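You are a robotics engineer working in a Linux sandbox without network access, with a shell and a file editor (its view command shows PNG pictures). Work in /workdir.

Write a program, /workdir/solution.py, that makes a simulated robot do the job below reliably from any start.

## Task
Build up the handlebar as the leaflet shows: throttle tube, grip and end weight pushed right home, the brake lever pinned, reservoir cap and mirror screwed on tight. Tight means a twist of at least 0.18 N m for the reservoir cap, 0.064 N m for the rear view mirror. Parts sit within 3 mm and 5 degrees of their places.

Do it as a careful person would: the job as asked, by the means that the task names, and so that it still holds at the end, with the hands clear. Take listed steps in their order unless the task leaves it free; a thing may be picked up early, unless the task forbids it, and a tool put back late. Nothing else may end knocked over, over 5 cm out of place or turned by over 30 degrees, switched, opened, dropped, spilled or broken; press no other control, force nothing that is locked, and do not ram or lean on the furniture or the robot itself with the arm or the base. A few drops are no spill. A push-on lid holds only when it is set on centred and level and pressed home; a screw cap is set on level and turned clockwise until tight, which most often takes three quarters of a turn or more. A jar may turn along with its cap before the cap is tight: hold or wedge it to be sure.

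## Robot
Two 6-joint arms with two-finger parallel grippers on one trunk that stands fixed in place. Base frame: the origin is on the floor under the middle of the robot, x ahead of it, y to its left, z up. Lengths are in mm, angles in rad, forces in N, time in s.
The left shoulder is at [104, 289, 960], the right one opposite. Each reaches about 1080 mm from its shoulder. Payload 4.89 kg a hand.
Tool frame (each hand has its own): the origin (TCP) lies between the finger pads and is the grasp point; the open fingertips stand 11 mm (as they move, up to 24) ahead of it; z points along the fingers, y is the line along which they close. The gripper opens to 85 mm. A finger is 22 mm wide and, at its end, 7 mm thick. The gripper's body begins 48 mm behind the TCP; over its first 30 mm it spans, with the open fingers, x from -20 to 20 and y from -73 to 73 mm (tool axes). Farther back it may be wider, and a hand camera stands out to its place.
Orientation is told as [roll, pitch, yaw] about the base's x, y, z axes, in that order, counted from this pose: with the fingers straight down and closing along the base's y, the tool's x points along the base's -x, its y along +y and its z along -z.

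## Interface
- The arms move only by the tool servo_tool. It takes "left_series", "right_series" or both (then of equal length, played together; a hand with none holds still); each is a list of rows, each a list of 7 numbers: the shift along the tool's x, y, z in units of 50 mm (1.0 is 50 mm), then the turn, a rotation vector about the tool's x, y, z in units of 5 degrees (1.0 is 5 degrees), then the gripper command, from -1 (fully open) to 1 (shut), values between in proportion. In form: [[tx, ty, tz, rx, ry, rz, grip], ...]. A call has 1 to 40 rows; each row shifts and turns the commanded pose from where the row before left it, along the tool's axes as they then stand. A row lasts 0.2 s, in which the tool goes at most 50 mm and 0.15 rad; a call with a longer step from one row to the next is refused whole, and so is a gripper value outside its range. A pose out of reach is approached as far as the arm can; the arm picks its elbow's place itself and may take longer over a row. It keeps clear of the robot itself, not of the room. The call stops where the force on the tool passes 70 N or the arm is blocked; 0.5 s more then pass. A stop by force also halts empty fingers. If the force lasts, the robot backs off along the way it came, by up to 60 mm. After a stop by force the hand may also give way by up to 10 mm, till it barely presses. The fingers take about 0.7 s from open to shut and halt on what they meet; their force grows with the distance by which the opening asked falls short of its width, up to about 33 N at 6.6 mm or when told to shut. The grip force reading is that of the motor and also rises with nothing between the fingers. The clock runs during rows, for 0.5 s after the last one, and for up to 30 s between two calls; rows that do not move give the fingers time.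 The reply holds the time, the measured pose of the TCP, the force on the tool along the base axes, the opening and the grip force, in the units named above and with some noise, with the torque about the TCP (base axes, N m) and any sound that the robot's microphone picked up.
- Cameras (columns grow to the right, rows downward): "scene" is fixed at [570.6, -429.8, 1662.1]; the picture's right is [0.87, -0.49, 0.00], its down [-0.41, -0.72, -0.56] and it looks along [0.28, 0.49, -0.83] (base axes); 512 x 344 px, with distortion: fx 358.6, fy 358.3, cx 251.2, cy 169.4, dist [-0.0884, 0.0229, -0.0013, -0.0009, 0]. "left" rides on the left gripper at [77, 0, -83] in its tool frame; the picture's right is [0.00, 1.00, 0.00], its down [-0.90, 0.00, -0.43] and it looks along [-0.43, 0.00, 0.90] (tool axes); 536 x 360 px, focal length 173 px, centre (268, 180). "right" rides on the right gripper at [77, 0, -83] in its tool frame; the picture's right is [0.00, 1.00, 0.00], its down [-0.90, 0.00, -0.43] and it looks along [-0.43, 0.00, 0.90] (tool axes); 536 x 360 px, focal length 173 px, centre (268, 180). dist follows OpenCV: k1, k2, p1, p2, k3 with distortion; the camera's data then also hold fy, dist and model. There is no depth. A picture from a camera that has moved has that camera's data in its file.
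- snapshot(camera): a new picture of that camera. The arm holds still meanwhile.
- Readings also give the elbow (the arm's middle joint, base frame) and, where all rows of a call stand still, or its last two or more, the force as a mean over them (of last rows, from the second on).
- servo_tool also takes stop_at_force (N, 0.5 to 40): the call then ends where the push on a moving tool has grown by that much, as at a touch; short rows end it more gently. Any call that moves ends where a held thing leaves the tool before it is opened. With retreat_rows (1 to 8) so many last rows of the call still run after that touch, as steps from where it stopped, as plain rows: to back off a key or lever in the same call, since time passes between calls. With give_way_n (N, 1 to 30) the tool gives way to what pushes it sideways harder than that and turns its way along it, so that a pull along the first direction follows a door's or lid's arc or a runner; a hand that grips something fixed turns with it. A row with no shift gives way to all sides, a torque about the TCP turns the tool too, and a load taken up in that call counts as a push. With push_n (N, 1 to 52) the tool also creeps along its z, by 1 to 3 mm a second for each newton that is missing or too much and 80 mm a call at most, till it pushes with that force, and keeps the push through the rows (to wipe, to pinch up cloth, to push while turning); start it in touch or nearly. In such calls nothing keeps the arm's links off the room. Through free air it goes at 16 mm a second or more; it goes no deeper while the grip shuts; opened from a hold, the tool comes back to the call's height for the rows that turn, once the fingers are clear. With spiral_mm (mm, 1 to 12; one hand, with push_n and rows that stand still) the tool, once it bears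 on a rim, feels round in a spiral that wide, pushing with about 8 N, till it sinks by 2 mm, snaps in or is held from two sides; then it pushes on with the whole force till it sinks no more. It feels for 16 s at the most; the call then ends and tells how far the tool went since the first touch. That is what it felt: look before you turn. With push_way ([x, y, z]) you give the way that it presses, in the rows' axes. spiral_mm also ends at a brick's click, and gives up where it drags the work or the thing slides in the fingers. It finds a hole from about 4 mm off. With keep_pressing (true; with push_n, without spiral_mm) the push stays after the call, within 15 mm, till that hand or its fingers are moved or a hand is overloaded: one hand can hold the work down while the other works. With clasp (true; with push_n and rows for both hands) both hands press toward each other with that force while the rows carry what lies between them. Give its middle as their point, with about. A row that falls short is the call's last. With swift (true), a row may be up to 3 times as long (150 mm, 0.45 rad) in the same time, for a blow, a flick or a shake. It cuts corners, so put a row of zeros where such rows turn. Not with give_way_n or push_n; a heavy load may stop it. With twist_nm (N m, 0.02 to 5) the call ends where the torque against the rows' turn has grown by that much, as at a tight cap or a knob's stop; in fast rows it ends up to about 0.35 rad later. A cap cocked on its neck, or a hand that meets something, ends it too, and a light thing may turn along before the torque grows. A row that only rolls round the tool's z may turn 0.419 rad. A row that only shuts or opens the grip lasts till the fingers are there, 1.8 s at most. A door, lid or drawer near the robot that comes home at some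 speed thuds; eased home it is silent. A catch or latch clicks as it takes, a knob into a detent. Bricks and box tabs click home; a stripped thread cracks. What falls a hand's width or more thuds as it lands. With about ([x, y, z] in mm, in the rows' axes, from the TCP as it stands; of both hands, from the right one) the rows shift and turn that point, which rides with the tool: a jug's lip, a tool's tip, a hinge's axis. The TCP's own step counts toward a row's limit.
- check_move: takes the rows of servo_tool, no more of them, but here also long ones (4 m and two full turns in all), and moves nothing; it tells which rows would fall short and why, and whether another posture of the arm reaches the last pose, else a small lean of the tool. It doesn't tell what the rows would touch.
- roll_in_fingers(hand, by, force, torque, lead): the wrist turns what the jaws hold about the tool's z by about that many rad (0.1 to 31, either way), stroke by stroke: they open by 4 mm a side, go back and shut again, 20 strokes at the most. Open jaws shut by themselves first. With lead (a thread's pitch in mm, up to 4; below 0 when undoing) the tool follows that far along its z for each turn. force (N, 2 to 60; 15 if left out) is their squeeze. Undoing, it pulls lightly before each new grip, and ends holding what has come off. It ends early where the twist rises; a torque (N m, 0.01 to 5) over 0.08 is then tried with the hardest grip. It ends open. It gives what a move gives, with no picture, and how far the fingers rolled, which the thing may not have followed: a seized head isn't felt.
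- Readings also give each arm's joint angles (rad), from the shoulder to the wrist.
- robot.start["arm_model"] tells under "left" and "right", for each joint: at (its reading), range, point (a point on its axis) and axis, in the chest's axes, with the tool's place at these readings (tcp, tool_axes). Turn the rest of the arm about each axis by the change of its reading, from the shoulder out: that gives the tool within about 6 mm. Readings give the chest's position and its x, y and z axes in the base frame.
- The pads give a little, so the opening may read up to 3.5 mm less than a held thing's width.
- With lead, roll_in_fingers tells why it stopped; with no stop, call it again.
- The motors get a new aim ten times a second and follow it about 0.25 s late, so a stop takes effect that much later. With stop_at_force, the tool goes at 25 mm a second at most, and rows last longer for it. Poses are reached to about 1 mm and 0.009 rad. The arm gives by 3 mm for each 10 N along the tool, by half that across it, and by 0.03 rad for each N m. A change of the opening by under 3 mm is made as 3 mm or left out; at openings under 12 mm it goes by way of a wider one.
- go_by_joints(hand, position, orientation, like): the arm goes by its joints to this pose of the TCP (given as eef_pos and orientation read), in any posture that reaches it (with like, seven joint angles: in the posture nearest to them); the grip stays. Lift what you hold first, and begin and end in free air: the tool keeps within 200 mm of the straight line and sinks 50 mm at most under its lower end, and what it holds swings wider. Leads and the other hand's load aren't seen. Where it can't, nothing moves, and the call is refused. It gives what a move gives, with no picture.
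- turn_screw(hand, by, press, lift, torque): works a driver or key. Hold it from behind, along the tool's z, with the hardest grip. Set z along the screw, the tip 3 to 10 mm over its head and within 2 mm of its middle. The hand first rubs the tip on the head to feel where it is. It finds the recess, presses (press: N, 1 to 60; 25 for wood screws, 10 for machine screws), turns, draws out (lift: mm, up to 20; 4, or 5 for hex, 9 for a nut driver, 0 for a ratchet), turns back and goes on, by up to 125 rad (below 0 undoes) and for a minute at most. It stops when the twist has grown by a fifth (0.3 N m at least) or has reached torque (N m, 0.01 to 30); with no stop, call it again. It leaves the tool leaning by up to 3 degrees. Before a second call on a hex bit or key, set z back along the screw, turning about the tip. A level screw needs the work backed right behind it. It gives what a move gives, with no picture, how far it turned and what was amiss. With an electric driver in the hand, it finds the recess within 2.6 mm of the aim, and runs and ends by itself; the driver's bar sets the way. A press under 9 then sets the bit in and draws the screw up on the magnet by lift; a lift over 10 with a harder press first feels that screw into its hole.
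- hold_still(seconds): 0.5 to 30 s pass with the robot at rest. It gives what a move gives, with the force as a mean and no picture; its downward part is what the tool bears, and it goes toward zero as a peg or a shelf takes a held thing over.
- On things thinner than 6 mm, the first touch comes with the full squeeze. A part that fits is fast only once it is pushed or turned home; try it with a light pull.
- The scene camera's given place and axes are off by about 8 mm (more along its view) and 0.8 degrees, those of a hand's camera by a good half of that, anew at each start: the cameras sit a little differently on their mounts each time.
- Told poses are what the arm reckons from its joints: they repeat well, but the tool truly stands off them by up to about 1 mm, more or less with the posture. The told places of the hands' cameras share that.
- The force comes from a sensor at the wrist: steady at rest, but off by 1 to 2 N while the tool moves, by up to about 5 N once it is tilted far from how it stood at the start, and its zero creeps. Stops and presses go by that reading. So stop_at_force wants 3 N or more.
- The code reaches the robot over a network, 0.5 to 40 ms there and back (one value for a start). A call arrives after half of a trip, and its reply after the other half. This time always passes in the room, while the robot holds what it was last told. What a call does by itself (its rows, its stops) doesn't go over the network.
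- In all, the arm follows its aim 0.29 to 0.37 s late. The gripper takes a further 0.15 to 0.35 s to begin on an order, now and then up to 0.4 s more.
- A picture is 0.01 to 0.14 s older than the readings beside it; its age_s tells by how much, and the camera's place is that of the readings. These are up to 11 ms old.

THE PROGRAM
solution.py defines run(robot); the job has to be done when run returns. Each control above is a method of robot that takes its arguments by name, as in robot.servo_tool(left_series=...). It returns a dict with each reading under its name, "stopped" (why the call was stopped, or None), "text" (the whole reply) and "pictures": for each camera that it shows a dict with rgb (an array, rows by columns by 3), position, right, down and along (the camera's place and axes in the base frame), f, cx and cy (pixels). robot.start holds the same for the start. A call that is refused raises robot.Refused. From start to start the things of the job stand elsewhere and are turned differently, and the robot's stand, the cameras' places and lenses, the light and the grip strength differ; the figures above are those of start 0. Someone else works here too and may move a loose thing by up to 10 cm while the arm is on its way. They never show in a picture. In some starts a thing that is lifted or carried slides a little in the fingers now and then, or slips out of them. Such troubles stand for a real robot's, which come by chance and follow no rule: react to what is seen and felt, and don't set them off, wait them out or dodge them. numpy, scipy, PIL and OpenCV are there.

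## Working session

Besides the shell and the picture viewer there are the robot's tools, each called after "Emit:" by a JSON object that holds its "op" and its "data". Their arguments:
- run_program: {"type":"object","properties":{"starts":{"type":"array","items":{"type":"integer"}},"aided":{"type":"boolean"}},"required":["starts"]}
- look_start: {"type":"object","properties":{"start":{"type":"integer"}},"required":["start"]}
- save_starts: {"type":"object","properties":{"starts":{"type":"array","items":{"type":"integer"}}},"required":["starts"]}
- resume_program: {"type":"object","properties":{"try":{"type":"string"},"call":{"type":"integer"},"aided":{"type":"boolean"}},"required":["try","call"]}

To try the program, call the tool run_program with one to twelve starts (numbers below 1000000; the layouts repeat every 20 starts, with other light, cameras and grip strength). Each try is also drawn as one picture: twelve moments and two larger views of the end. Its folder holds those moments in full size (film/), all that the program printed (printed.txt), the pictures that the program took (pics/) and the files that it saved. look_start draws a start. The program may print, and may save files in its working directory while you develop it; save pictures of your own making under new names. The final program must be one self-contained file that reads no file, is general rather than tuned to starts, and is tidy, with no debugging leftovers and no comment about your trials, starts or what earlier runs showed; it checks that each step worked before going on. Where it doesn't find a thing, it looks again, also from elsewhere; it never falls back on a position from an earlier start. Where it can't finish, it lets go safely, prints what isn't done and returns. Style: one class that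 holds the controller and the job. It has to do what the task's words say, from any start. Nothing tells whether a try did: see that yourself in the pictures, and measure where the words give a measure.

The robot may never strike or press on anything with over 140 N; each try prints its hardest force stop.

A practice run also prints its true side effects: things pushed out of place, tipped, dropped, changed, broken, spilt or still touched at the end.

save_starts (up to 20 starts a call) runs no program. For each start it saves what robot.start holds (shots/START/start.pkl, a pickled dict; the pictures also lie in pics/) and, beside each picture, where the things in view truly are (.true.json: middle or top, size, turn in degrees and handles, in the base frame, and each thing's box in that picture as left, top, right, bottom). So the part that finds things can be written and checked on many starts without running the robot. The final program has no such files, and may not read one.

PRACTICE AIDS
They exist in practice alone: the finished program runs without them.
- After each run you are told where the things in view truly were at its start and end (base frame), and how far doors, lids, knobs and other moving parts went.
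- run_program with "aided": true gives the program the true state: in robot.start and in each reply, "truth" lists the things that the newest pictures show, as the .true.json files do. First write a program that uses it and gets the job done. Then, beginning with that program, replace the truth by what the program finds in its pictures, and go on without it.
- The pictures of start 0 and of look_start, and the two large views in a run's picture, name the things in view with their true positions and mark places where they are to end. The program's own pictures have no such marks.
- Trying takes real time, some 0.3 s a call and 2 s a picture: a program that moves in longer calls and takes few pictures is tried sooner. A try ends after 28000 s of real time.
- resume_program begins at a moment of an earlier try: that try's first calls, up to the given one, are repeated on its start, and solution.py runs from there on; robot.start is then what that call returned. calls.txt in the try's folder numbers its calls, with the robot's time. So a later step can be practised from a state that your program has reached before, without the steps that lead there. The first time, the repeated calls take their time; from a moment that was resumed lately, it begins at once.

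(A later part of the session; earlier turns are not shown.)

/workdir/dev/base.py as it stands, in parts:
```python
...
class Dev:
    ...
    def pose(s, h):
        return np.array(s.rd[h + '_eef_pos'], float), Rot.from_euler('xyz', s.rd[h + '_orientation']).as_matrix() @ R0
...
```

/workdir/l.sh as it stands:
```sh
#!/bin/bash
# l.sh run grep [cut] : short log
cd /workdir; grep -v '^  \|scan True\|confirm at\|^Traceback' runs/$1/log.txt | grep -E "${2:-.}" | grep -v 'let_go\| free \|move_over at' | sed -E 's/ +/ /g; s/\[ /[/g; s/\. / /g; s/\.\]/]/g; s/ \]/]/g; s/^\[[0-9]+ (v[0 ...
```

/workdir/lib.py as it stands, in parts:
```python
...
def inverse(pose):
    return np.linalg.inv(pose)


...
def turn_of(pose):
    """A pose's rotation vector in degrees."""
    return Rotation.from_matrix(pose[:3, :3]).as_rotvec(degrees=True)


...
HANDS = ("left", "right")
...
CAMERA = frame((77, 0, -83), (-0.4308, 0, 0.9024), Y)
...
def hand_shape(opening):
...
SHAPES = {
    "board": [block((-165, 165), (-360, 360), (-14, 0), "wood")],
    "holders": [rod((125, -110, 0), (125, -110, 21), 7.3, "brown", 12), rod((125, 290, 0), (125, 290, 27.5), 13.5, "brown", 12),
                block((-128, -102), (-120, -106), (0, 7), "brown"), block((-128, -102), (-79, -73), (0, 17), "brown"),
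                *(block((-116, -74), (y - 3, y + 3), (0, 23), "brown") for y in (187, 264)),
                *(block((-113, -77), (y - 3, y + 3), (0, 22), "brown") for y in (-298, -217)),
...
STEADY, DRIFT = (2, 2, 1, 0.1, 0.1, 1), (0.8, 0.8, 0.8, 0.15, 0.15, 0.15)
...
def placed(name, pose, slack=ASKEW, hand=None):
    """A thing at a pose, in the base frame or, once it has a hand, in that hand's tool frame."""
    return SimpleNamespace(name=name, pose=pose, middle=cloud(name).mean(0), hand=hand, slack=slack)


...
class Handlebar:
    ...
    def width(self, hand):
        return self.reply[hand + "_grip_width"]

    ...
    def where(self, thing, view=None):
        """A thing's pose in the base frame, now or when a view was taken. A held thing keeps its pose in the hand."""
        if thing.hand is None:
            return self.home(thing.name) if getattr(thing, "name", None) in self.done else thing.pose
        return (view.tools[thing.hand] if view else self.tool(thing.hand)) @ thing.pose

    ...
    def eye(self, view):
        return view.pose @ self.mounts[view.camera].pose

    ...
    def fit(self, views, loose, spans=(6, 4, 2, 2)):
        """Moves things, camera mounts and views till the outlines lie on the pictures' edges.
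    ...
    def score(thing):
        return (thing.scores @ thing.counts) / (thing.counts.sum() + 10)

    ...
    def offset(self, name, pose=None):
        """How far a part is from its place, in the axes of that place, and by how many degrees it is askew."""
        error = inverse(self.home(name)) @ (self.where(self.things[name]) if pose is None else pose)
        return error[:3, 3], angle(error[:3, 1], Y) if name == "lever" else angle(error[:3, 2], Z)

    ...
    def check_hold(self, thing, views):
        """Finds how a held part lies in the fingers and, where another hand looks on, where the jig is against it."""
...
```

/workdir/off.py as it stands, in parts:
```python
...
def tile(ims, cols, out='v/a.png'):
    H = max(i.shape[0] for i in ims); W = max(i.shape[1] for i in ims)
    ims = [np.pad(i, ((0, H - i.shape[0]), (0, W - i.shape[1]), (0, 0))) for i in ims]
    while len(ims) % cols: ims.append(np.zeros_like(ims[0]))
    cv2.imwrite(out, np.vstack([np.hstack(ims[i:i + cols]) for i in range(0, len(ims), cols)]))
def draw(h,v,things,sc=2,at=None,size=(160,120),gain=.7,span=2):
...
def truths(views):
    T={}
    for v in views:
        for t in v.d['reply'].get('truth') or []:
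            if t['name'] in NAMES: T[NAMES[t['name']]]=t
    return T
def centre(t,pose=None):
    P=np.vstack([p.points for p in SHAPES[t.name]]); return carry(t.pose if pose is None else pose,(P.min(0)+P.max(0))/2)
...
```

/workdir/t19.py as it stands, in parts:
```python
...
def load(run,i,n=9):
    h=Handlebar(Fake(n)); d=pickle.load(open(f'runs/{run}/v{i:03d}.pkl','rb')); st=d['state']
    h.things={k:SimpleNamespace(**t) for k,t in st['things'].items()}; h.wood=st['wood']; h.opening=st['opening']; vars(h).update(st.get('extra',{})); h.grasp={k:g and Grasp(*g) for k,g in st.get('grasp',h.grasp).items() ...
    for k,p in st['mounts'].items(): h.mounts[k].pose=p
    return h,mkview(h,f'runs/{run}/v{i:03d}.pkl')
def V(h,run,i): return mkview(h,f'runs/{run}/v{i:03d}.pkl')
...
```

View /workdir/v/a.png

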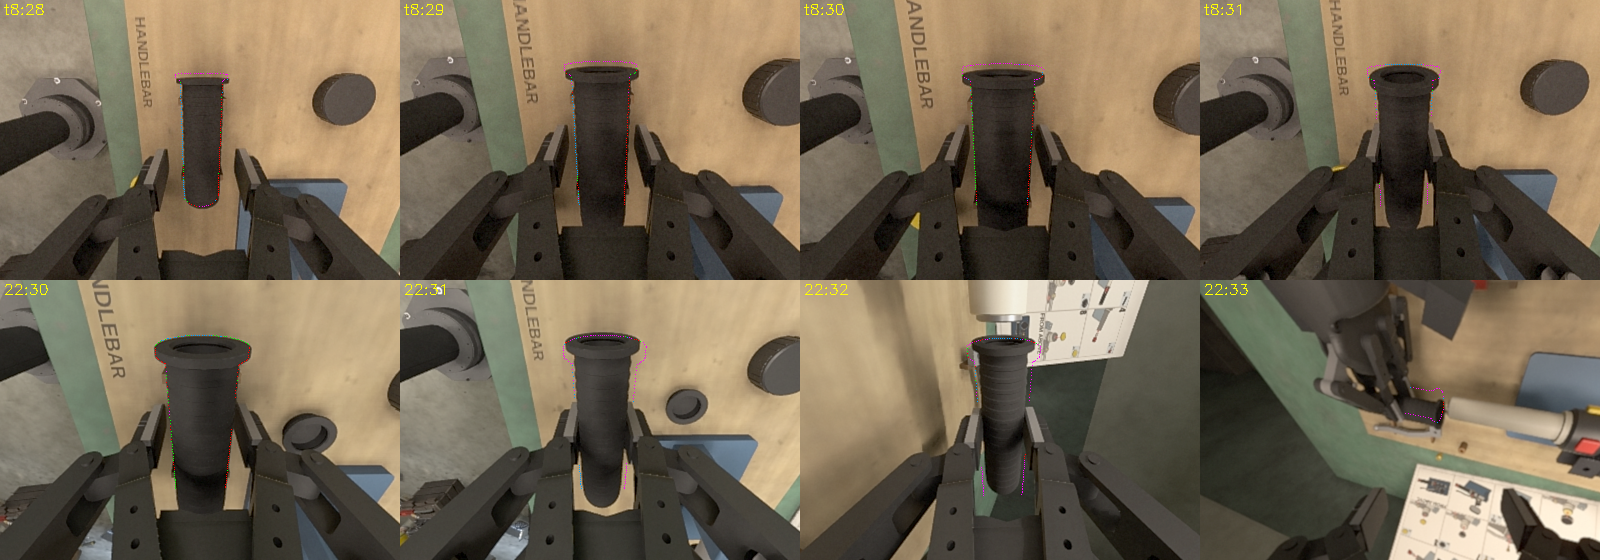

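```bash
cd /workdir && cat > /tmp/a.py <<'EOF'
exec(open('t19.py').read())
for n in (0,2,4,8,13):
    s=pickle.load(open(f'shots/{n}/start.pkl','rb'))['pictures']; print(n,[(round(s[c]['f'],2),s[c]['cx'],s[c]['cy']) for c in HANDS])
for run in sorted(glob.glob('runs/05[24]*')):
    h,v=load(run[5:],28); print(run,[ ((inverse(CAMERA)@h.mounts[c].pose)[:3,3].round(1),turn_of(inverse(CAMERA)@h.mounts[c].pose).round(2)) for c in HANDS], h.things['jig'].pose[:3,3].round(1))
h,v=load('054_start8',28); t=h.things['grip']; vs=[V(h,'054_start8',i) for i in range(25,31)]
for v in vs:
    g=placed('grip',t.pose); b=placed('board',h.things['board'].pose); j=placed('jig',h.things['jig'].pose); p0=v.pose.copy()
    h.fit([v],[(g,(1e-3,)*6),(b,(1e-3,)*6),(j,(1e-3,)*6),(v,(3,3,3,1,1,1))],(6,4,2,2)); print(v.camera,(v.pose-p0)[:3,3],turn_of(v.pose@inverse(p0)),g.scores,b.scores,j.scores, v.d['reply']['time_s'])
EOF
timeout 200 python3 /tmp/a.py; sed -n '66,82p' runs/054_start8/calls.txt | tr '\n' ' '; grep -n "MISS\|STOP" runs/054_start8/log.txt | cut -c1-250
```

```text
0 [(172.8, 268.0, 180.0), (172.8, 268.0, 180.0)]
2 [(172.8, 268.0, 180.0), (172.8, 268.0, 180.0)]
4 [(172.8, 268.0, 180.0), (172.8, 268.0, 180.0)]
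8 [(172.8, 268.0, 180.0), (172.8, 268.0, 180.0)]
13 [(172.8, 268.0, 180.0), (172.8, 268.0, 180.0)]
runs/052_start1 [(array([-2.5, -2.1,  3. ]), array([0.31, 0.2 , 0.29])), (array([-4.2,  0.9, -9.3]), array([ 0.13, -0.76, -0.38]))] [804.5 -79.6 754.3]
runs/052_start2 [(array([-4. , -2.8,  5.7]), array([ 0.15,  0.74, -0.21])), (array([ 1.8,  1.8, -6.7]), array([ 0.33,  0.24, -0.52]))] [ 803.8 -130.   755.6]
runs/052_start20 [(array([2.9, 2.2, 0.2]), array([-0.34, -0.01,  0.01])), (array([-3.5,  2.5, -8.9]), array([ 0.16,  0.41, -0.04]))] [803.8  70.  755.2]
runs/052_start23 [(array([ 0.3,  4.2, -1.1]), array([ 0.11, -0.03, -0.13])), (array([-2.6,  4.8, -6.1]), array([ 0.44, -0.08, -0.58]))] [803.1 -30.4 755.8]
runs/052_start37 [(array([5.6, 0.9, 2.7]), array([0.21, 0.06, 0.22])), (array([ 0.5, -8.4,  2.2]), array([ 0.09, -0.49, -0.16]))] [805.6 170.6 755.3]
runs/052_start4 [(array([-1.6,  1.7, 12.4]), array([ 0.41, -0.2 ,  0.37])), (array([ 0.9, -0.6, -5. ]), array([ 0.1 ,  0.34, -0.04]))] [803.9 -29.9 755.2]
runs/054_start21 [(array([2.3, 0.5, 0.4]), array([0.05, 0.32, 0.35])), (array([ 1.9,  2.2, -8.7]), array([ 0.25, -0.12, -0.15]))] [803.6 -79.7 755. ]
runs/054_start22 [(array([  1.3,   1.7, -12.5]), array([ 0.08, -0.19, -0.22])), (array([-3.2,  1.3, -2.2]), array([0.25, 0.39, 0.29]))] [ 803.4 -129.5  755.9]
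runs/054_start24 [(array([ 4.5,  6.3, -5.6]), array([0.03, 0.03, 0.07])), (array([ -0. ,   2.5, -12.3]), array([ 0.15, -0.03, -0.02]))] [803.5 -29.7 755.2]
runs/054_start5 [(array([-1.7,  3.9,  1.3]), array([ 0.27, -0.51, -0.42])), (array([  0.9,  -1. , -10.2]), array([-0.26,  0.06, -0.02]))] [803.7 -29.6 755.3]
runs/054_start6 [(array([-3.8, -1.1,  2.9]), array([ 0.11,  0.1 , -0.42])), (array([-3.1,  4.9, -2.5]), array([-0.08,  0.14, -0.38]))] [804.6 -29.8 754.7]
runs/054_start8 [(array([ 4.5, -0.1, -4.7]), array([ 0.01, -0.21,  0.01])), (array([-1. ,  0.1, -6. ]), array([0.11, 0.35, 0.22]))] [803.3 -31.3 754.6]
left [ 0.49  0.28 -0.11] [-0.11 -0.06 -0.13] [0.65] [0.86] [0.65] 147.7
left [ 0.23 -0.29  0.16] [ 0.14  0.04 -0.01] [0.72] [0.91] [0.66] 150.6
left [0.42 0.12 0.62] [ 0.2   0.14 -0.2 ] [0.66] [0.8] [0.71] 153.4
right [-1.43  3.2   0.  ] [-0.01 -0.41 -0.19] [0.63] [0.92] [0.77] 164.0
right [-1.23  3.12 -0.36] [ 0.08 -0.47 -0.2 ] [0.55] [0.92] [0.62] 166.7
right [-1.06  3.24 -0.36] [ 0.06 -0.57 -0.21] [0.54] [0.92] [0.77] 168.2
66 144.5 s servo_tool 67 147.7 s servo_tool 68 147.7 s snapshot 69 150.6 s servo_tool 70 150.7 s snapshot 71 153.4 s servo_tool 72 153.4 s snapshot 73 158.4 s servo_tool 74 159.6 s servo_tool 75 164.0 s servo_tool 76 164.0 s snapshot 77 166.7 s servo_tool 78 166.7 s snapshot 79 168.2 s servo_tool 80 168.2 s snapshot 81 169.9 s servo_tool 82 172.5 s servo_tool 48:[115] STOP right None | ['right hand out of reach, approached as far as the arm can: row 27 (row 27: the arm would meet the other arm; short by 15.0 mm and 0.017 rad)']
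49:[115] MISS right [   8.8 -118.9    1. ] 37
50:[116] STOP right None | ['right hand out of reach, approached as far as the arm can: row 1 (row 1: the arm would meet the other arm; short by 13.0 mm and 0.017 rad)']
51:[116] MISS right [   9.2 -120.1    1.2] 11
```

```bash
cd /workdir && cat > t29.py <<'EOF'
exec(open('t19.py').read())
def rel(h): return ' '.join(str(np.r_[(inverse(CAMERA)@h.mounts[c].pose)[:3,3].round(1),turn_of(inverse(CAMERA)@h.mounts[c].pose).round(2)]) for c in HANDS)
for run in sys.argv[1:]:
    h,v=load(run,13); vs=[V(h,run,i) for i in range(1,13)]; B,J=h.things['board'],h.things['jig']
    h.things={k:t for k,t in h.things.items()}
    print(run,rel(h),B.pose[:3,3],J.pose[:3,3],turn_of(B.pose))
    mounts=[(h.mounts[c],(5,5,5,.5,.5,.5)) for c in HANDS]
    for k in range(2):
        h.fit(vs,[(B,STEADY),(J,(10,10,1,.1,.1,3)),*mounts],(3,2,2)); print('   again',rel(h),B.pose[:3,3],J.pose[:3,3],turn_of(B.pose))
    print('   ',B.scores,J.scores)
    for v in vs:
        b=placed('board',B.pose); j=placed('jig',J.pose); p0=v.pose.copy()
        h.fit([v],[(b,(1e-3,)*6),(j,(1e-3,)*6),(v,(3,3,3,1,1,1))],(4,2,2)); print('   ',v.camera[0],p0[:3,3].round(),p0[:3,0].round(1),(v.pose-p0)[:3,3].round(1),turn_of(v.pose@inverse(p0))); v.pose=p0
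EOF
timeout 200 python3 t29.py 054_start8
```

```text
054_start8 [ 4.5  -0.1  -4.7   0.01 -0.21  0.01] [-1.    0.1  -6.    0.11  0.35  0.22] [803.9  -30.83 754.1 ] [803.89 -30.64 754.5 ] [ 0.1   0.17 -0.31]
   again [ 4.5  -0.1  -4.7   0.01 -0.21  0.01] [-1.    0.2  -6.1   0.11  0.35  0.23] [803.9  -30.85 754.14] [803.9  -30.67 754.59] [ 0.11  0.17 -0.31]
   again [ 4.5  -0.1  -4.7   0.01 -0.21  0.01] [-1.    0.2  -6.1   0.12  0.35  0.22] [803.9  -30.85 754.15] [803.9  -30.68 754.61] [ 0.11  0.18 -0.31]
    [0.9  0.89 0.9  0.87 0.71 0.85 0.89 0.81 0.88 0.79 0.93 0.89] [0.72 0.64 0.75 0.7  0.67 0.7  0.74 0.69 0.61 0.63 0.73 0.73]
    l [ 739.  190. 1130.] [-1.  0. -0.] [ 1.2 -0.5  0.1] [0.07 0.16 0.01]
    r [ 740. -189. 1128.] [-1. -0. -0.] [-1.4  1.2  0. ] [-0.13 -0.18 -0.04]
    l [737.  32. 987.] [0.  1.  0.1] [ 0.2 -0.2  0.5] [0.01 0.02 0.05]
    l [737. 158. 989.] [ 0.   0.9 -0.5] [ 0.5 -0.5  0.4] [ 0.12  0.18 -0.07]
    l [664.  97. 983.] [-0.9 -0.  -0.5] [ 0.7 -0.1  0.4] [-0.06  0.21 -0.1 ]
    l [737.  66. 994.] [ 0.  -0.9 -0.3] [ 0.  -0.6  0.2] [ 0.04  0.06 -0.02]
    l [738. 161. 986.] [-0.  -1.   0.1] [0.8 0.  0.2] [0.03 0.17 0.02]
    r [738. -99. 987.] [-0.  -1.   0.1] [-0.7 -0.8  0.6] [-0.01 -0.22  0.07]
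    r [ 738. -223.  987.] [ 0.  -0.9 -0.5] [-1.2 -0.2 -0.3] [-0.09 -0.16  0.05]
    r [ 665. -164.  984.] [-0.9 -0.  -0.5] [-0.6  1.6  0.3] [-0.13 -0.15 -0.16]
    r [ 737. -133.  994.] [ 0.   0.9 -0.3] [-0.4  0.7  0.1] [ 0.04 -0.07  0.11]
    r [ 737. -228.  987.] [0.  1.  0.1] [-0.9  0.7 -0.5] [-0.01 -0.25  0.  ]
```

```bash
cd /workdir && cat > t28.py <<'EOF'
exec(open('t19.py').read())
ims=[]; name=sys.argv[1]
for a in sys.argv[2:]:
    run,i=a.split(':'); i=int(i)
    h,v=load(run,i); a=V(h,run,i-1); v=V(h,run,i); t=h.things[name]; h.check_hold(t,[a,v]); t=h.things[name]
    T=truths([a,v])[name]; J=h.things['jig']; print(t.scores,t.counts,h.offset(name),'jig',J.pose[:3,3],turn_of(J.pose),J.scores,'err',centre(t,h.where(t))-T['centre'],T['tilt'],T['yaw'],'drift',(v.pose-v.tools[v.camera])[:3,3])
    ims+=[draw(h,x,[t,J,*[h.things[k] for k in ('tube',) if name=='grip']],sc=3,at=h.where(t)[:3,3],size=(135,170)) for x in (a,v)]
tile(ims,4)
EOF
timeout 100 python3 t28.py grip 054_start8:35 054_start8:39
```

```text
[0.49 0.47] [104.  58.] (array([  0.8 ,   0.98, 136.16]), np.float64(0.23543710120670278)) jig [807.12 -28.   754.59] [-0.13  0.01 -0.1 ] [0.13 0.52] err [ 0.63 -2.43 -1.34] 90 0.0 drift [-0.15 -1.88  0.77]
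[0.55 0.46] [97. 47.] (array([  1.28,   1.38, 123.33]), np.float64(3.8023120118919085)) jig [807.54 -28.57 751.95] [-0.18  0.04 -0.22] [0.68 0.49] err [ 0.33 -2.97 -1.14] 91 4.0 drift [-0.42 -2.69 -0.66]
```

View /workdir/v/a.png

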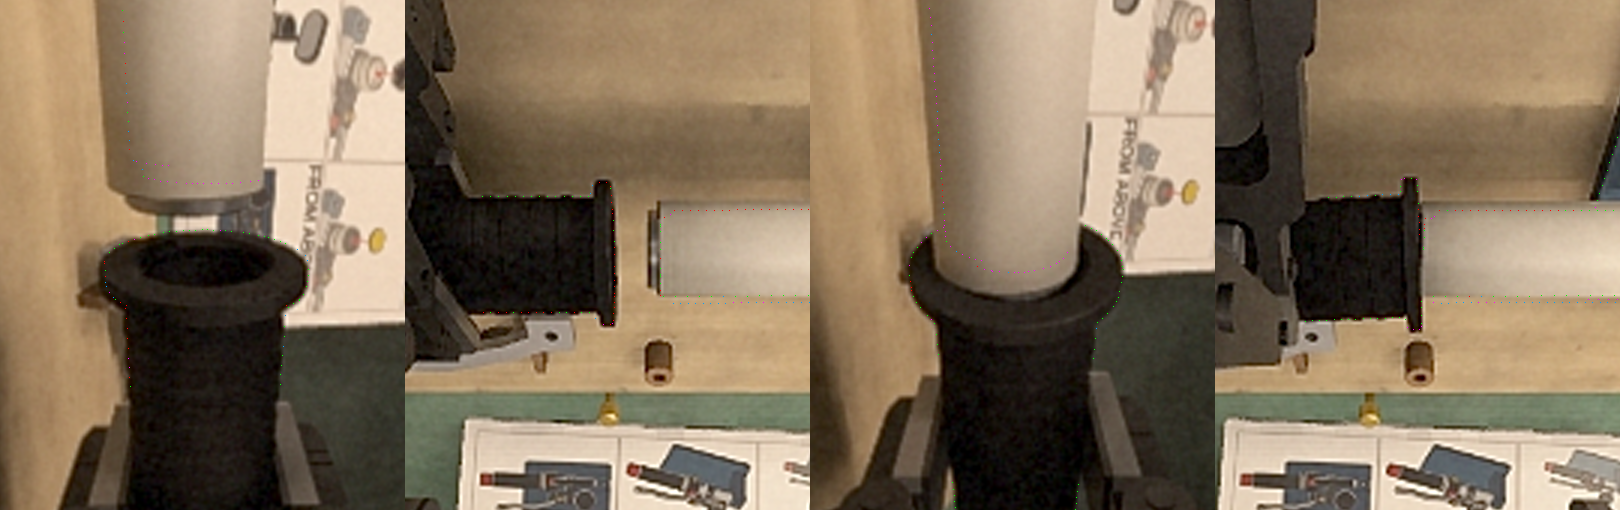

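```bash
cd /workdir && cat > t30.py <<'EOF'
exec(open('t19.py').read())
ims=[]
SHAPES['pads']=[hand_shape(85)[i] for i in (0,5)]
for run in sorted(glob.glob('runs/05[24]*')):
    run=run[5:]; h,v=load(run,13); vs=[V(h,run,i) for i in range(1,13)]; o=[]
    for c in HANDS:
        ws=[v for v in vs if v.camera==c]
        for w in ws: w.arms=[(w.tools[c],[p for k,p in enumerate(hand_shape(85)[:-3]) if k not in (0,5)])]
        t=placed('pads',np.eye(4),hand=c); t.middle=Z*10
        if run in('054_start8','054_start5'): ims.append(draw(h,ws[0],[t],sc=3,at=ws[0].tools[c][:3,3],size=(260,110)))
        h.fit(ws,[(t,(3,3,3,.01,.01,.01))],(4,2,2)); o.append(f'{t.pose[:3,3].round(1)} {h.score(t):.2f} w{h.width(c)}')
    print(run,*o)
tile(ims,2)
EOF
timeout 300 python3 t30.py
```

```text
052_start1 [-0.3  0.  -1.5] 0.41 w85.3 [-0.2 -0.  -0.2] 0.44 w85.3
052_start2 [ 1.  -0.1 -1.4] 0.35 w85.3 [ 0.5  0.1 -1.3] 0.39 w85.3
052_start20 [ 0.3 -0.  -0.6] 0.42 w85.1 [-0.9  0.1 -1.4] 0.42 w85.1
052_start23 [ 1.  -0.1 -1.2] 0.41 w85.1 [-0.4  0.1 -1.9] 0.43 w85.1
052_start37 [ 0.4 -0.4 -0.1] 0.40 w85.2 [-0.1  0.2 -1.2] 0.33 w85.2
052_start4 [-0.4 -0.3  0.4] 0.40 w85.2 [-0.3  0.1 -0.1] 0.43 w85.2
054_start21 [ 0.4  0.  -0.9] 0.44 w85.2 [-0.1  0.2 -0.6] 0.44 w85.2
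054_start22 [ 0.5  0.  -2. ] 0.43 w85.1 [-0.5 -0.1 -1. ] 0.37 w85.1
054_start24 [-0.5 -0.1 -1.2] 0.46 w85.0 [-0.6  0.1 -1.5] 0.41 w85.0
054_start5 [ 1.1 -0.1 -1.3] 0.40 w85.1 [-0.8  0.4 -2.3] 0.47 w85.1
054_start6 [-0.2  0.  -0.9] 0.38 w85.3 [-0.3  0.5  0.3] 0.40 w85.3
054_start8 [-0.3 -0.  -0.3] 0.45 w85.2 [-0.4  0.1 -1.8] 0.37 w85.2
```

View /workdir/v/a.png

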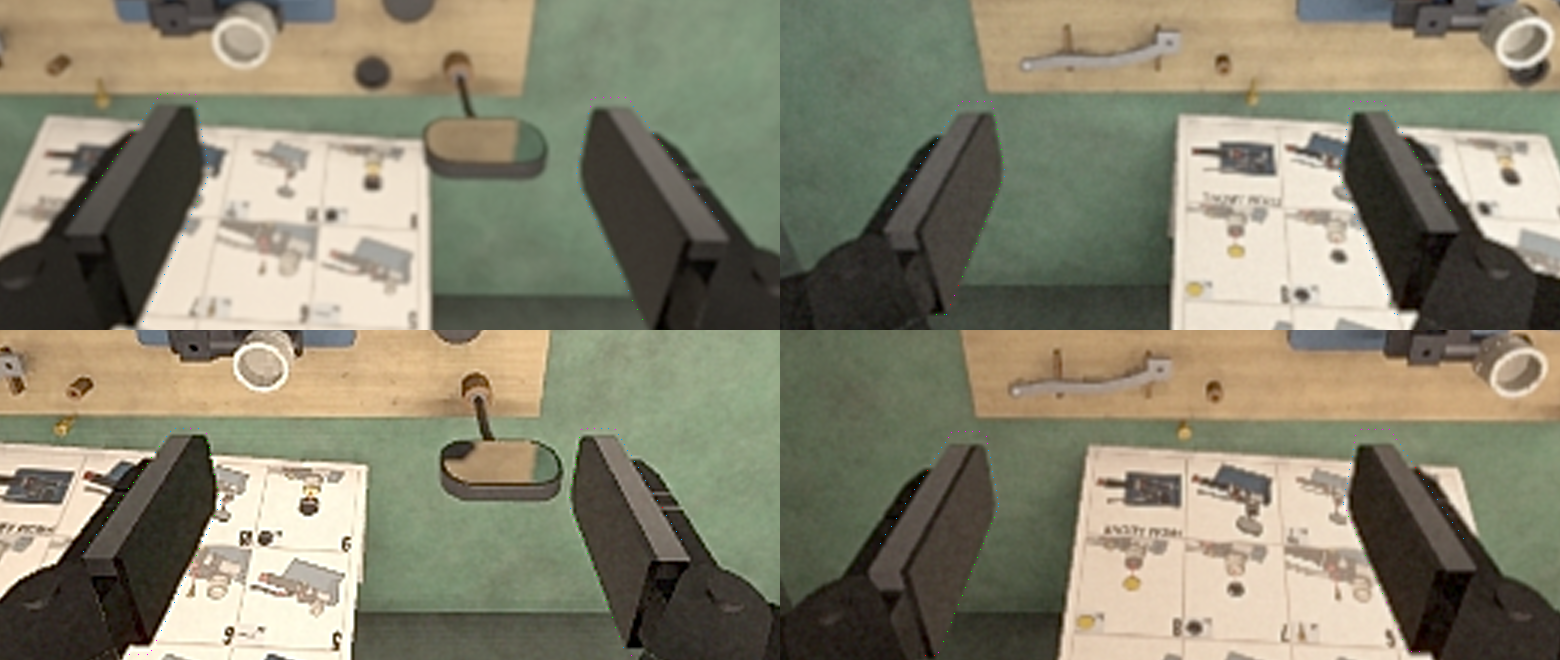

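```bash
cd /workdir && ./l.sh 054_start24 pin 135 | head -5; echo; ./l.sh 054_start5 pin 135 | head -14; echo;  ./l.sh 054_start6 'pin|diaph' 135 | head -60; cat t24.py
```

```text
v59 pin locate at [149.9 -71.9 6.2] tilt 91 s.57/32,.61/48,.73/41 ERR [-0.7 0.2 -0.4] tilt 90
v59 pin move_over FAILED no hand can take the pin as it lies at [149.9 -71.9 6.2] tilt 91 s.57/32,.61/48,.73/41 ERR [-0.7 0.2 -0.4] til
v74 pin locate at [150.2 -72.4 6.3] tilt 90 s.66/32,.55/32,.57/30 ERR [-0.4 -0.2 -0.3] tilt 90
v74 pin move_over FAILED no hand can take the pin as it lies at [150.2 -72.4 6.3] tilt 90 s.66/32,.55/32,.57/30 ERR [-0.4 -0.2 -0.3] ti
v77 pin locate at [150.2 -72.8 6] tilt 90 s.59/32,.35/32,.51/29 ERR [-0.4 -0.6 -0.7] tilt 90

v60 pin locate at [190.5 -92.1 -8.6] tilt 74 s.79/28,.46/47,.52/47 ERR [-0.1 -0.1 -0] tilt 80
v60 pin move_over FAILED no hand can take the pin as it lies at [190.5 -92.1 -8.6] tilt 74 s.79/28,.46/47,.52/47 ERR [-0.1 -0.1 -0] til
v75 pin locate at [190.6 -92.9 -8.5] tilt 82 s.66/31,.54/45,.64/46 ERR [-0.1 -0.9 0.1] tilt 80
v75 pin move_over FAILED no hand can take the pin as it lies at [190.6 -92.9 -8.5] tilt 82 s.66/31,.54/45,.64/46 ERR [-0.1 -0.9 0.1] ti
v78 pin locate at [190.9 -93.1 -8.7] tilt 82 s.68/30,.69/32,.47/31 ERR [0.2 -1 -0.1] tilt 80
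v78 pin move_over FAILED no hand can take the pin as it lies at [190.9 -93.1 -8.7] tilt 82 s.68/30,.69/32,.47/31 ERR [0.2 -1 -0.1] tilt
v81 pin locate at [191.4 -92.8 -8.9] tilt 80 s.69/30,.76/32,.52/31 ERR [0.7 -0.8 -0.3] tilt 80
v81 pin move_over FAILED no hand can take the pin as it lies at [191.4 -92.8 -8.9] tilt 80 s.69/30,.76/32,.52/31 ERR [0.7 -0.8 -0.3] ti
v84 pin locate at [191.1 -93.1 -8.9] tilt 79 s.63/31,.63/31,.52/31 ERR [0.4 -1.1 -0.3] tilt 80
v84 pin move_over FAILED no hand can take the pin as it lies at [191.1 -93.1 -8.9] tilt 79 s.63/31,.63/31,.52/31 ERR [0.4 -1.1 -0.3] ti
v87 pin locate at [191 -93 -8.8] tilt 80 s.72/29,.73/30,.53/30 ERR [0.4 -0.9 -0.2] tilt 80
v87 pin move_over FAILED no hand can take the pin as it lies at [191 -93 -8.8] tilt 80 s.72/29,.73/30,.53/30 ERR [0.4 -0.9 -0.2] tilt 8
v90 pin locate at [191.1 -92.6 -8.5] tilt 80 s.79/30,.72/31,.48/30 ERR [0.4 -0.6 0] tilt 80
v90 pin move_over FAILED no hand can take the pin as it lies at [191.1 -92.6 -8.5] tilt 80 s.79/30,.72/31,.48/30 ERR [0.4 -0.6 0] tilt 

v71 pin locate at [154.3 -95.8 8] tilt 89 s.68/45,.71/49,.66/47 ERR [0.6 0.2 0.2] tilt 90
v72 pin take FAILED the fingers met something before the pin at [154.2 -95.7 8] tilt 89 s.71/45,.68/50,.72/48,.75/37
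v72 pin move_over FAILED the fingers met something before the pin at [154.2 -95.7 8] tilt 89 s.71/45,.68/50,.72/48,.75/37
v75 pin locate at [154.5 -95.5 7.1] tilt 87 s.69/44,.67/48,.60/48 ERR [0.8 0.5 -0.7] tilt 90
v76 pin take FAILED the fingers met something before the pin at [154.3 -95.8 7.6] tilt 87 s.67/48,.64/48,.60/47,.78/37
v76 pin move_over FAILED the fingers met something before the pin at [154.3 -95.8 7.6] tilt 87 s.67/48,.64/48,.60/47,.78/37
v79 pin locate at [154.7 -95.5 6.8] tilt 85 s.72/46,.58/49,.58/47 ERR [1 0.4 -1] tilt 90
v81 pin take FAILED the fingers met something before the pin at [154.5 -95.8 7.4] tilt 86 s.69/48,.61/48,.57/47,.80/35,.72/41
v81 pin move_over FAILED the fingers met something before the pin at [154.5 -95.8 7.4] tilt 86 s.69/48,.61/48,.57/47,.80/35,.72/41
v84 pin locate at [154.7 -95.6 6.7] tilt 88 s.69/46,.63/48,.61/47 ERR [1 0.4 -1] tilt 90
v87 pin take at [153.9 -95.5 7.6] tilt 88 s.65/49,.61/49,.57/48,.63/43,.60/51,.71/54 r w31.9 F[1 0.7 0]
v88 pin hold at [153.9 -95.5 47.8] tilt 88 s.75/45 r w31.9 F[0.5 0.7 -0.4] ERR [0.2 -0.5 1] tilt 90
v88 pin push True at [-115.9 3.6 7.8] tilt 90 s.75/45 r w31.9 F[0.1 -0.2 0.6]
v91 pin locate at [-115.9 4.2 7.5] tilt 88 s.63/50,.67/46,.82/39 ERR [0.4 0.1 0.8] tilt 90
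v94 pin take at [-116.2 4.2 7.8] tilt 90 s.62/51,.67/46,.82/40,.77/23,.64/26,.69/16 r w12.8 F[-1.3 2.7 0.8]
v95 pin hold off [-155.6 -30.9 -23.7] 89.8 s.63/25 r w12.8 F[-1.3 2.4 -0.3] ERR [0 0.3 0.1] tilt 90
v97 pin hold off [-0.2 0.4 33] 0.2 s.14/27,.75/30 r w12.8 F[-0.9 2.1 0.7] ERR [1.1 -0.6 -0.1] tilt 0
v97 pin line_up off [0.3 -0.1 32.1] 0.2 s.14/27,.75/30 r w12.8 F[-1 1.7 0.5]
v97 pin push True off [0.2 0.1 9.3] 0.2 s.14/27,.75/30 r w12.8 F[-0.9 2.1 1.8]
v97 pin feed True off [0.2 0.1 9.3] 0.2 s.14/27,.75/30 r w12.8 F[-0.9 2.1 1.8]
v100 pin locate off [0.4 0.3 -0.5] 0.2 s.66/25,.80/24,.84/25 ERR [-0.9 -0.5 -0.5] tilt 0
== pin cpu 86
v106 diaphragm locate at [-90.6 317.6 6.7] tilt 0 s.73/72,.82/71,.69/70 ERR [-0.3 -0.5 -0.1] tilt 0
v109 diaphragm take at [-90.6 317.8 6.7] tilt 0 s.73/73,.81/71,.67/70,.73/62,.60/76,.54/68 l w14.1 F[0 -0.6 1.8]
v110 diaphragm hold at [-91 318.2 47] tilt 0 s.63/70 l w14.1 F[-0.1 -0.2 -0.8] ERR [0.3 -0.9 0.2] tilt 0
v112 diaphragm hold off [-0 -0.2 26.2] 0.3 s.38/69,.72/28 l w14.1 F[0.5 0.2 -0.4] ERR [-0.4 -0.6 0.6] tilt 0
v112 diaphragm line_up off [-0 -0 27] 0.3 s.38/69,.72/28 l w14.1 F[0.4 -0.7 -0.5]
v112 diaphragm push False off [-0.2 -0.2 0.1] 0.3 s.38/69,.72/28 l w14.5 F[-0.4 -0.1 5.2]
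v112 diaphragm feed True off [-0.2 -0.2 0.1] 0.3 s.38/69,.72/28 l w14.5 F[-0.4 -0.1 5.2]
v120 diaphragm scan False
v124 diaphragm scan False
v133 diaphragm scan False
v133 diaphragm locate FAILED the diaphragm is nowhere to be seen
v133 diaphragm free
v133 diaphragm free
v137 diaphragm scan False
v146 diaphragm scan False
v150 diaphragm scan False
v154 diaphragm scan False
v159 diaphragm locate at [127.3 378.9 -6.7] tilt 0 s.72/59,.64/66,.58/82 ERR [-0.4 -0.2 0.5] tilt 0
v162 diaphragm take at [127.3 378.9 -6.4] tilt 1 s.69/68,.68/67,.58/82,.52/68,.44/55,.39/58 l w14.1 F[0.5 0.2 1.4]
v163 diaphragm hold at [127.4 378.5 32.3] tilt 1 s.47/58 l w14.5 F[-0.7 -0.5 -0.7] ERR [-0.3 -0.6 0.5] tilt 0
v163 diaphragm push True at [-114.5 18.5 15.2] tilt 0 s.47/58 l w12.8 F[1.7 -0.5 1.2]
v169 diaphragm locate at [-106 47 6.8] tilt 1 s.76/74,.84/71,.79/87 ERR [-0.7 -0.1 0.1] tilt 0
v172 diaphragm take at [-105.9 46.9 7] tilt 0 s.72/75,.84/71,.78/88,.82/64,.69/76,.71/65 l w14.5 F[0.1 0.3 2.7]
v173 diaphragm hold at [-105.5 47.2 46.6] tilt 0 s.68/70 l w14.1 F[0.2 0.3 -0.8] ERR [-0.2 -0.9 0.9] tilt 0
v175 diaphragm hold FAILED the diaphragm is not in the left hand off [-2.7 -0.2 5] 13.3 s.52/32,.25/34 ERR [-1.9 -0.6 5.1] tilt 0
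v175 diaphragm line_up FAILED the diaphragm is not in the left hand off [-2.7 -0.2 5] 13.3 s.52/32,.25/34 ERR [-1.9 -0.6 5.1] tilt 0
v178 diaphragm locate off [0.9 0.3 -0.5] 0.3 s.83/45,.64/59,.81/25 ERR [-0.1 -0.7 -0.2] tilt 0
== diaphragm cpu 65
exec(open('t17.py').read().split("if __name__")[0]); exec('def why'+open('t19.py').read().split('def why')[1])
rng=np.random.default_rng(int(sys.argv[1])); bad=0
def trial(h,tag):
    out=[]
    for lever in (0,1):
        for name in ('tube','grip','weight','lever')[:3+lever]: h.things[name].pose=h.home(name)
        t0=time.time(); p=h.plan('pin',[(h.things['pin'].pose,LIFT)],PARTS['pin'].grasps+MAKESHIFT['pin'])
        out.append(f"{p.hand[0]}{angle(p.tool[:3,2],-Z):.0f}w{p.grasp.width}" if p else 'NONE')
        if p and tag=='mc': return True
    print(tag,(centre(h.things['pin'])-B[:3,3]).round(),B[1,3],h.things['pin'].pose[:2,2],out,f'{time.time()-t0:.0f}s',flush=True)
if sys.argv[1]=='0':
  for n in range(20):
    h,B=world(n)
    if 'pin' in h.things: trial(h,n)
else:
  ok=0
  for k in range(40):
    h,B=world([9,9,9,2,16,17,0][k%7]); rel=np.array([rng.uniform(100,210),rng.uniform(-165,-25),0])
    if 160<rel[0]<180 or np.hypot(rel[0]-125,rel[1]+110)<25 or (rel[0]<140 and rel[1]<-135): continue
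    R=twist(Z*rng.uniform(0,360))@twist(Y*90); th=placed('pin',R); th.pose=shift(B[:3,3]+rel+Z*(6.1-14*(rel[0]>165))-centre(th))@R; h.things['pin']=th
    ok+=bool(trial(h,'mc'))
  print('ok',ok)
```

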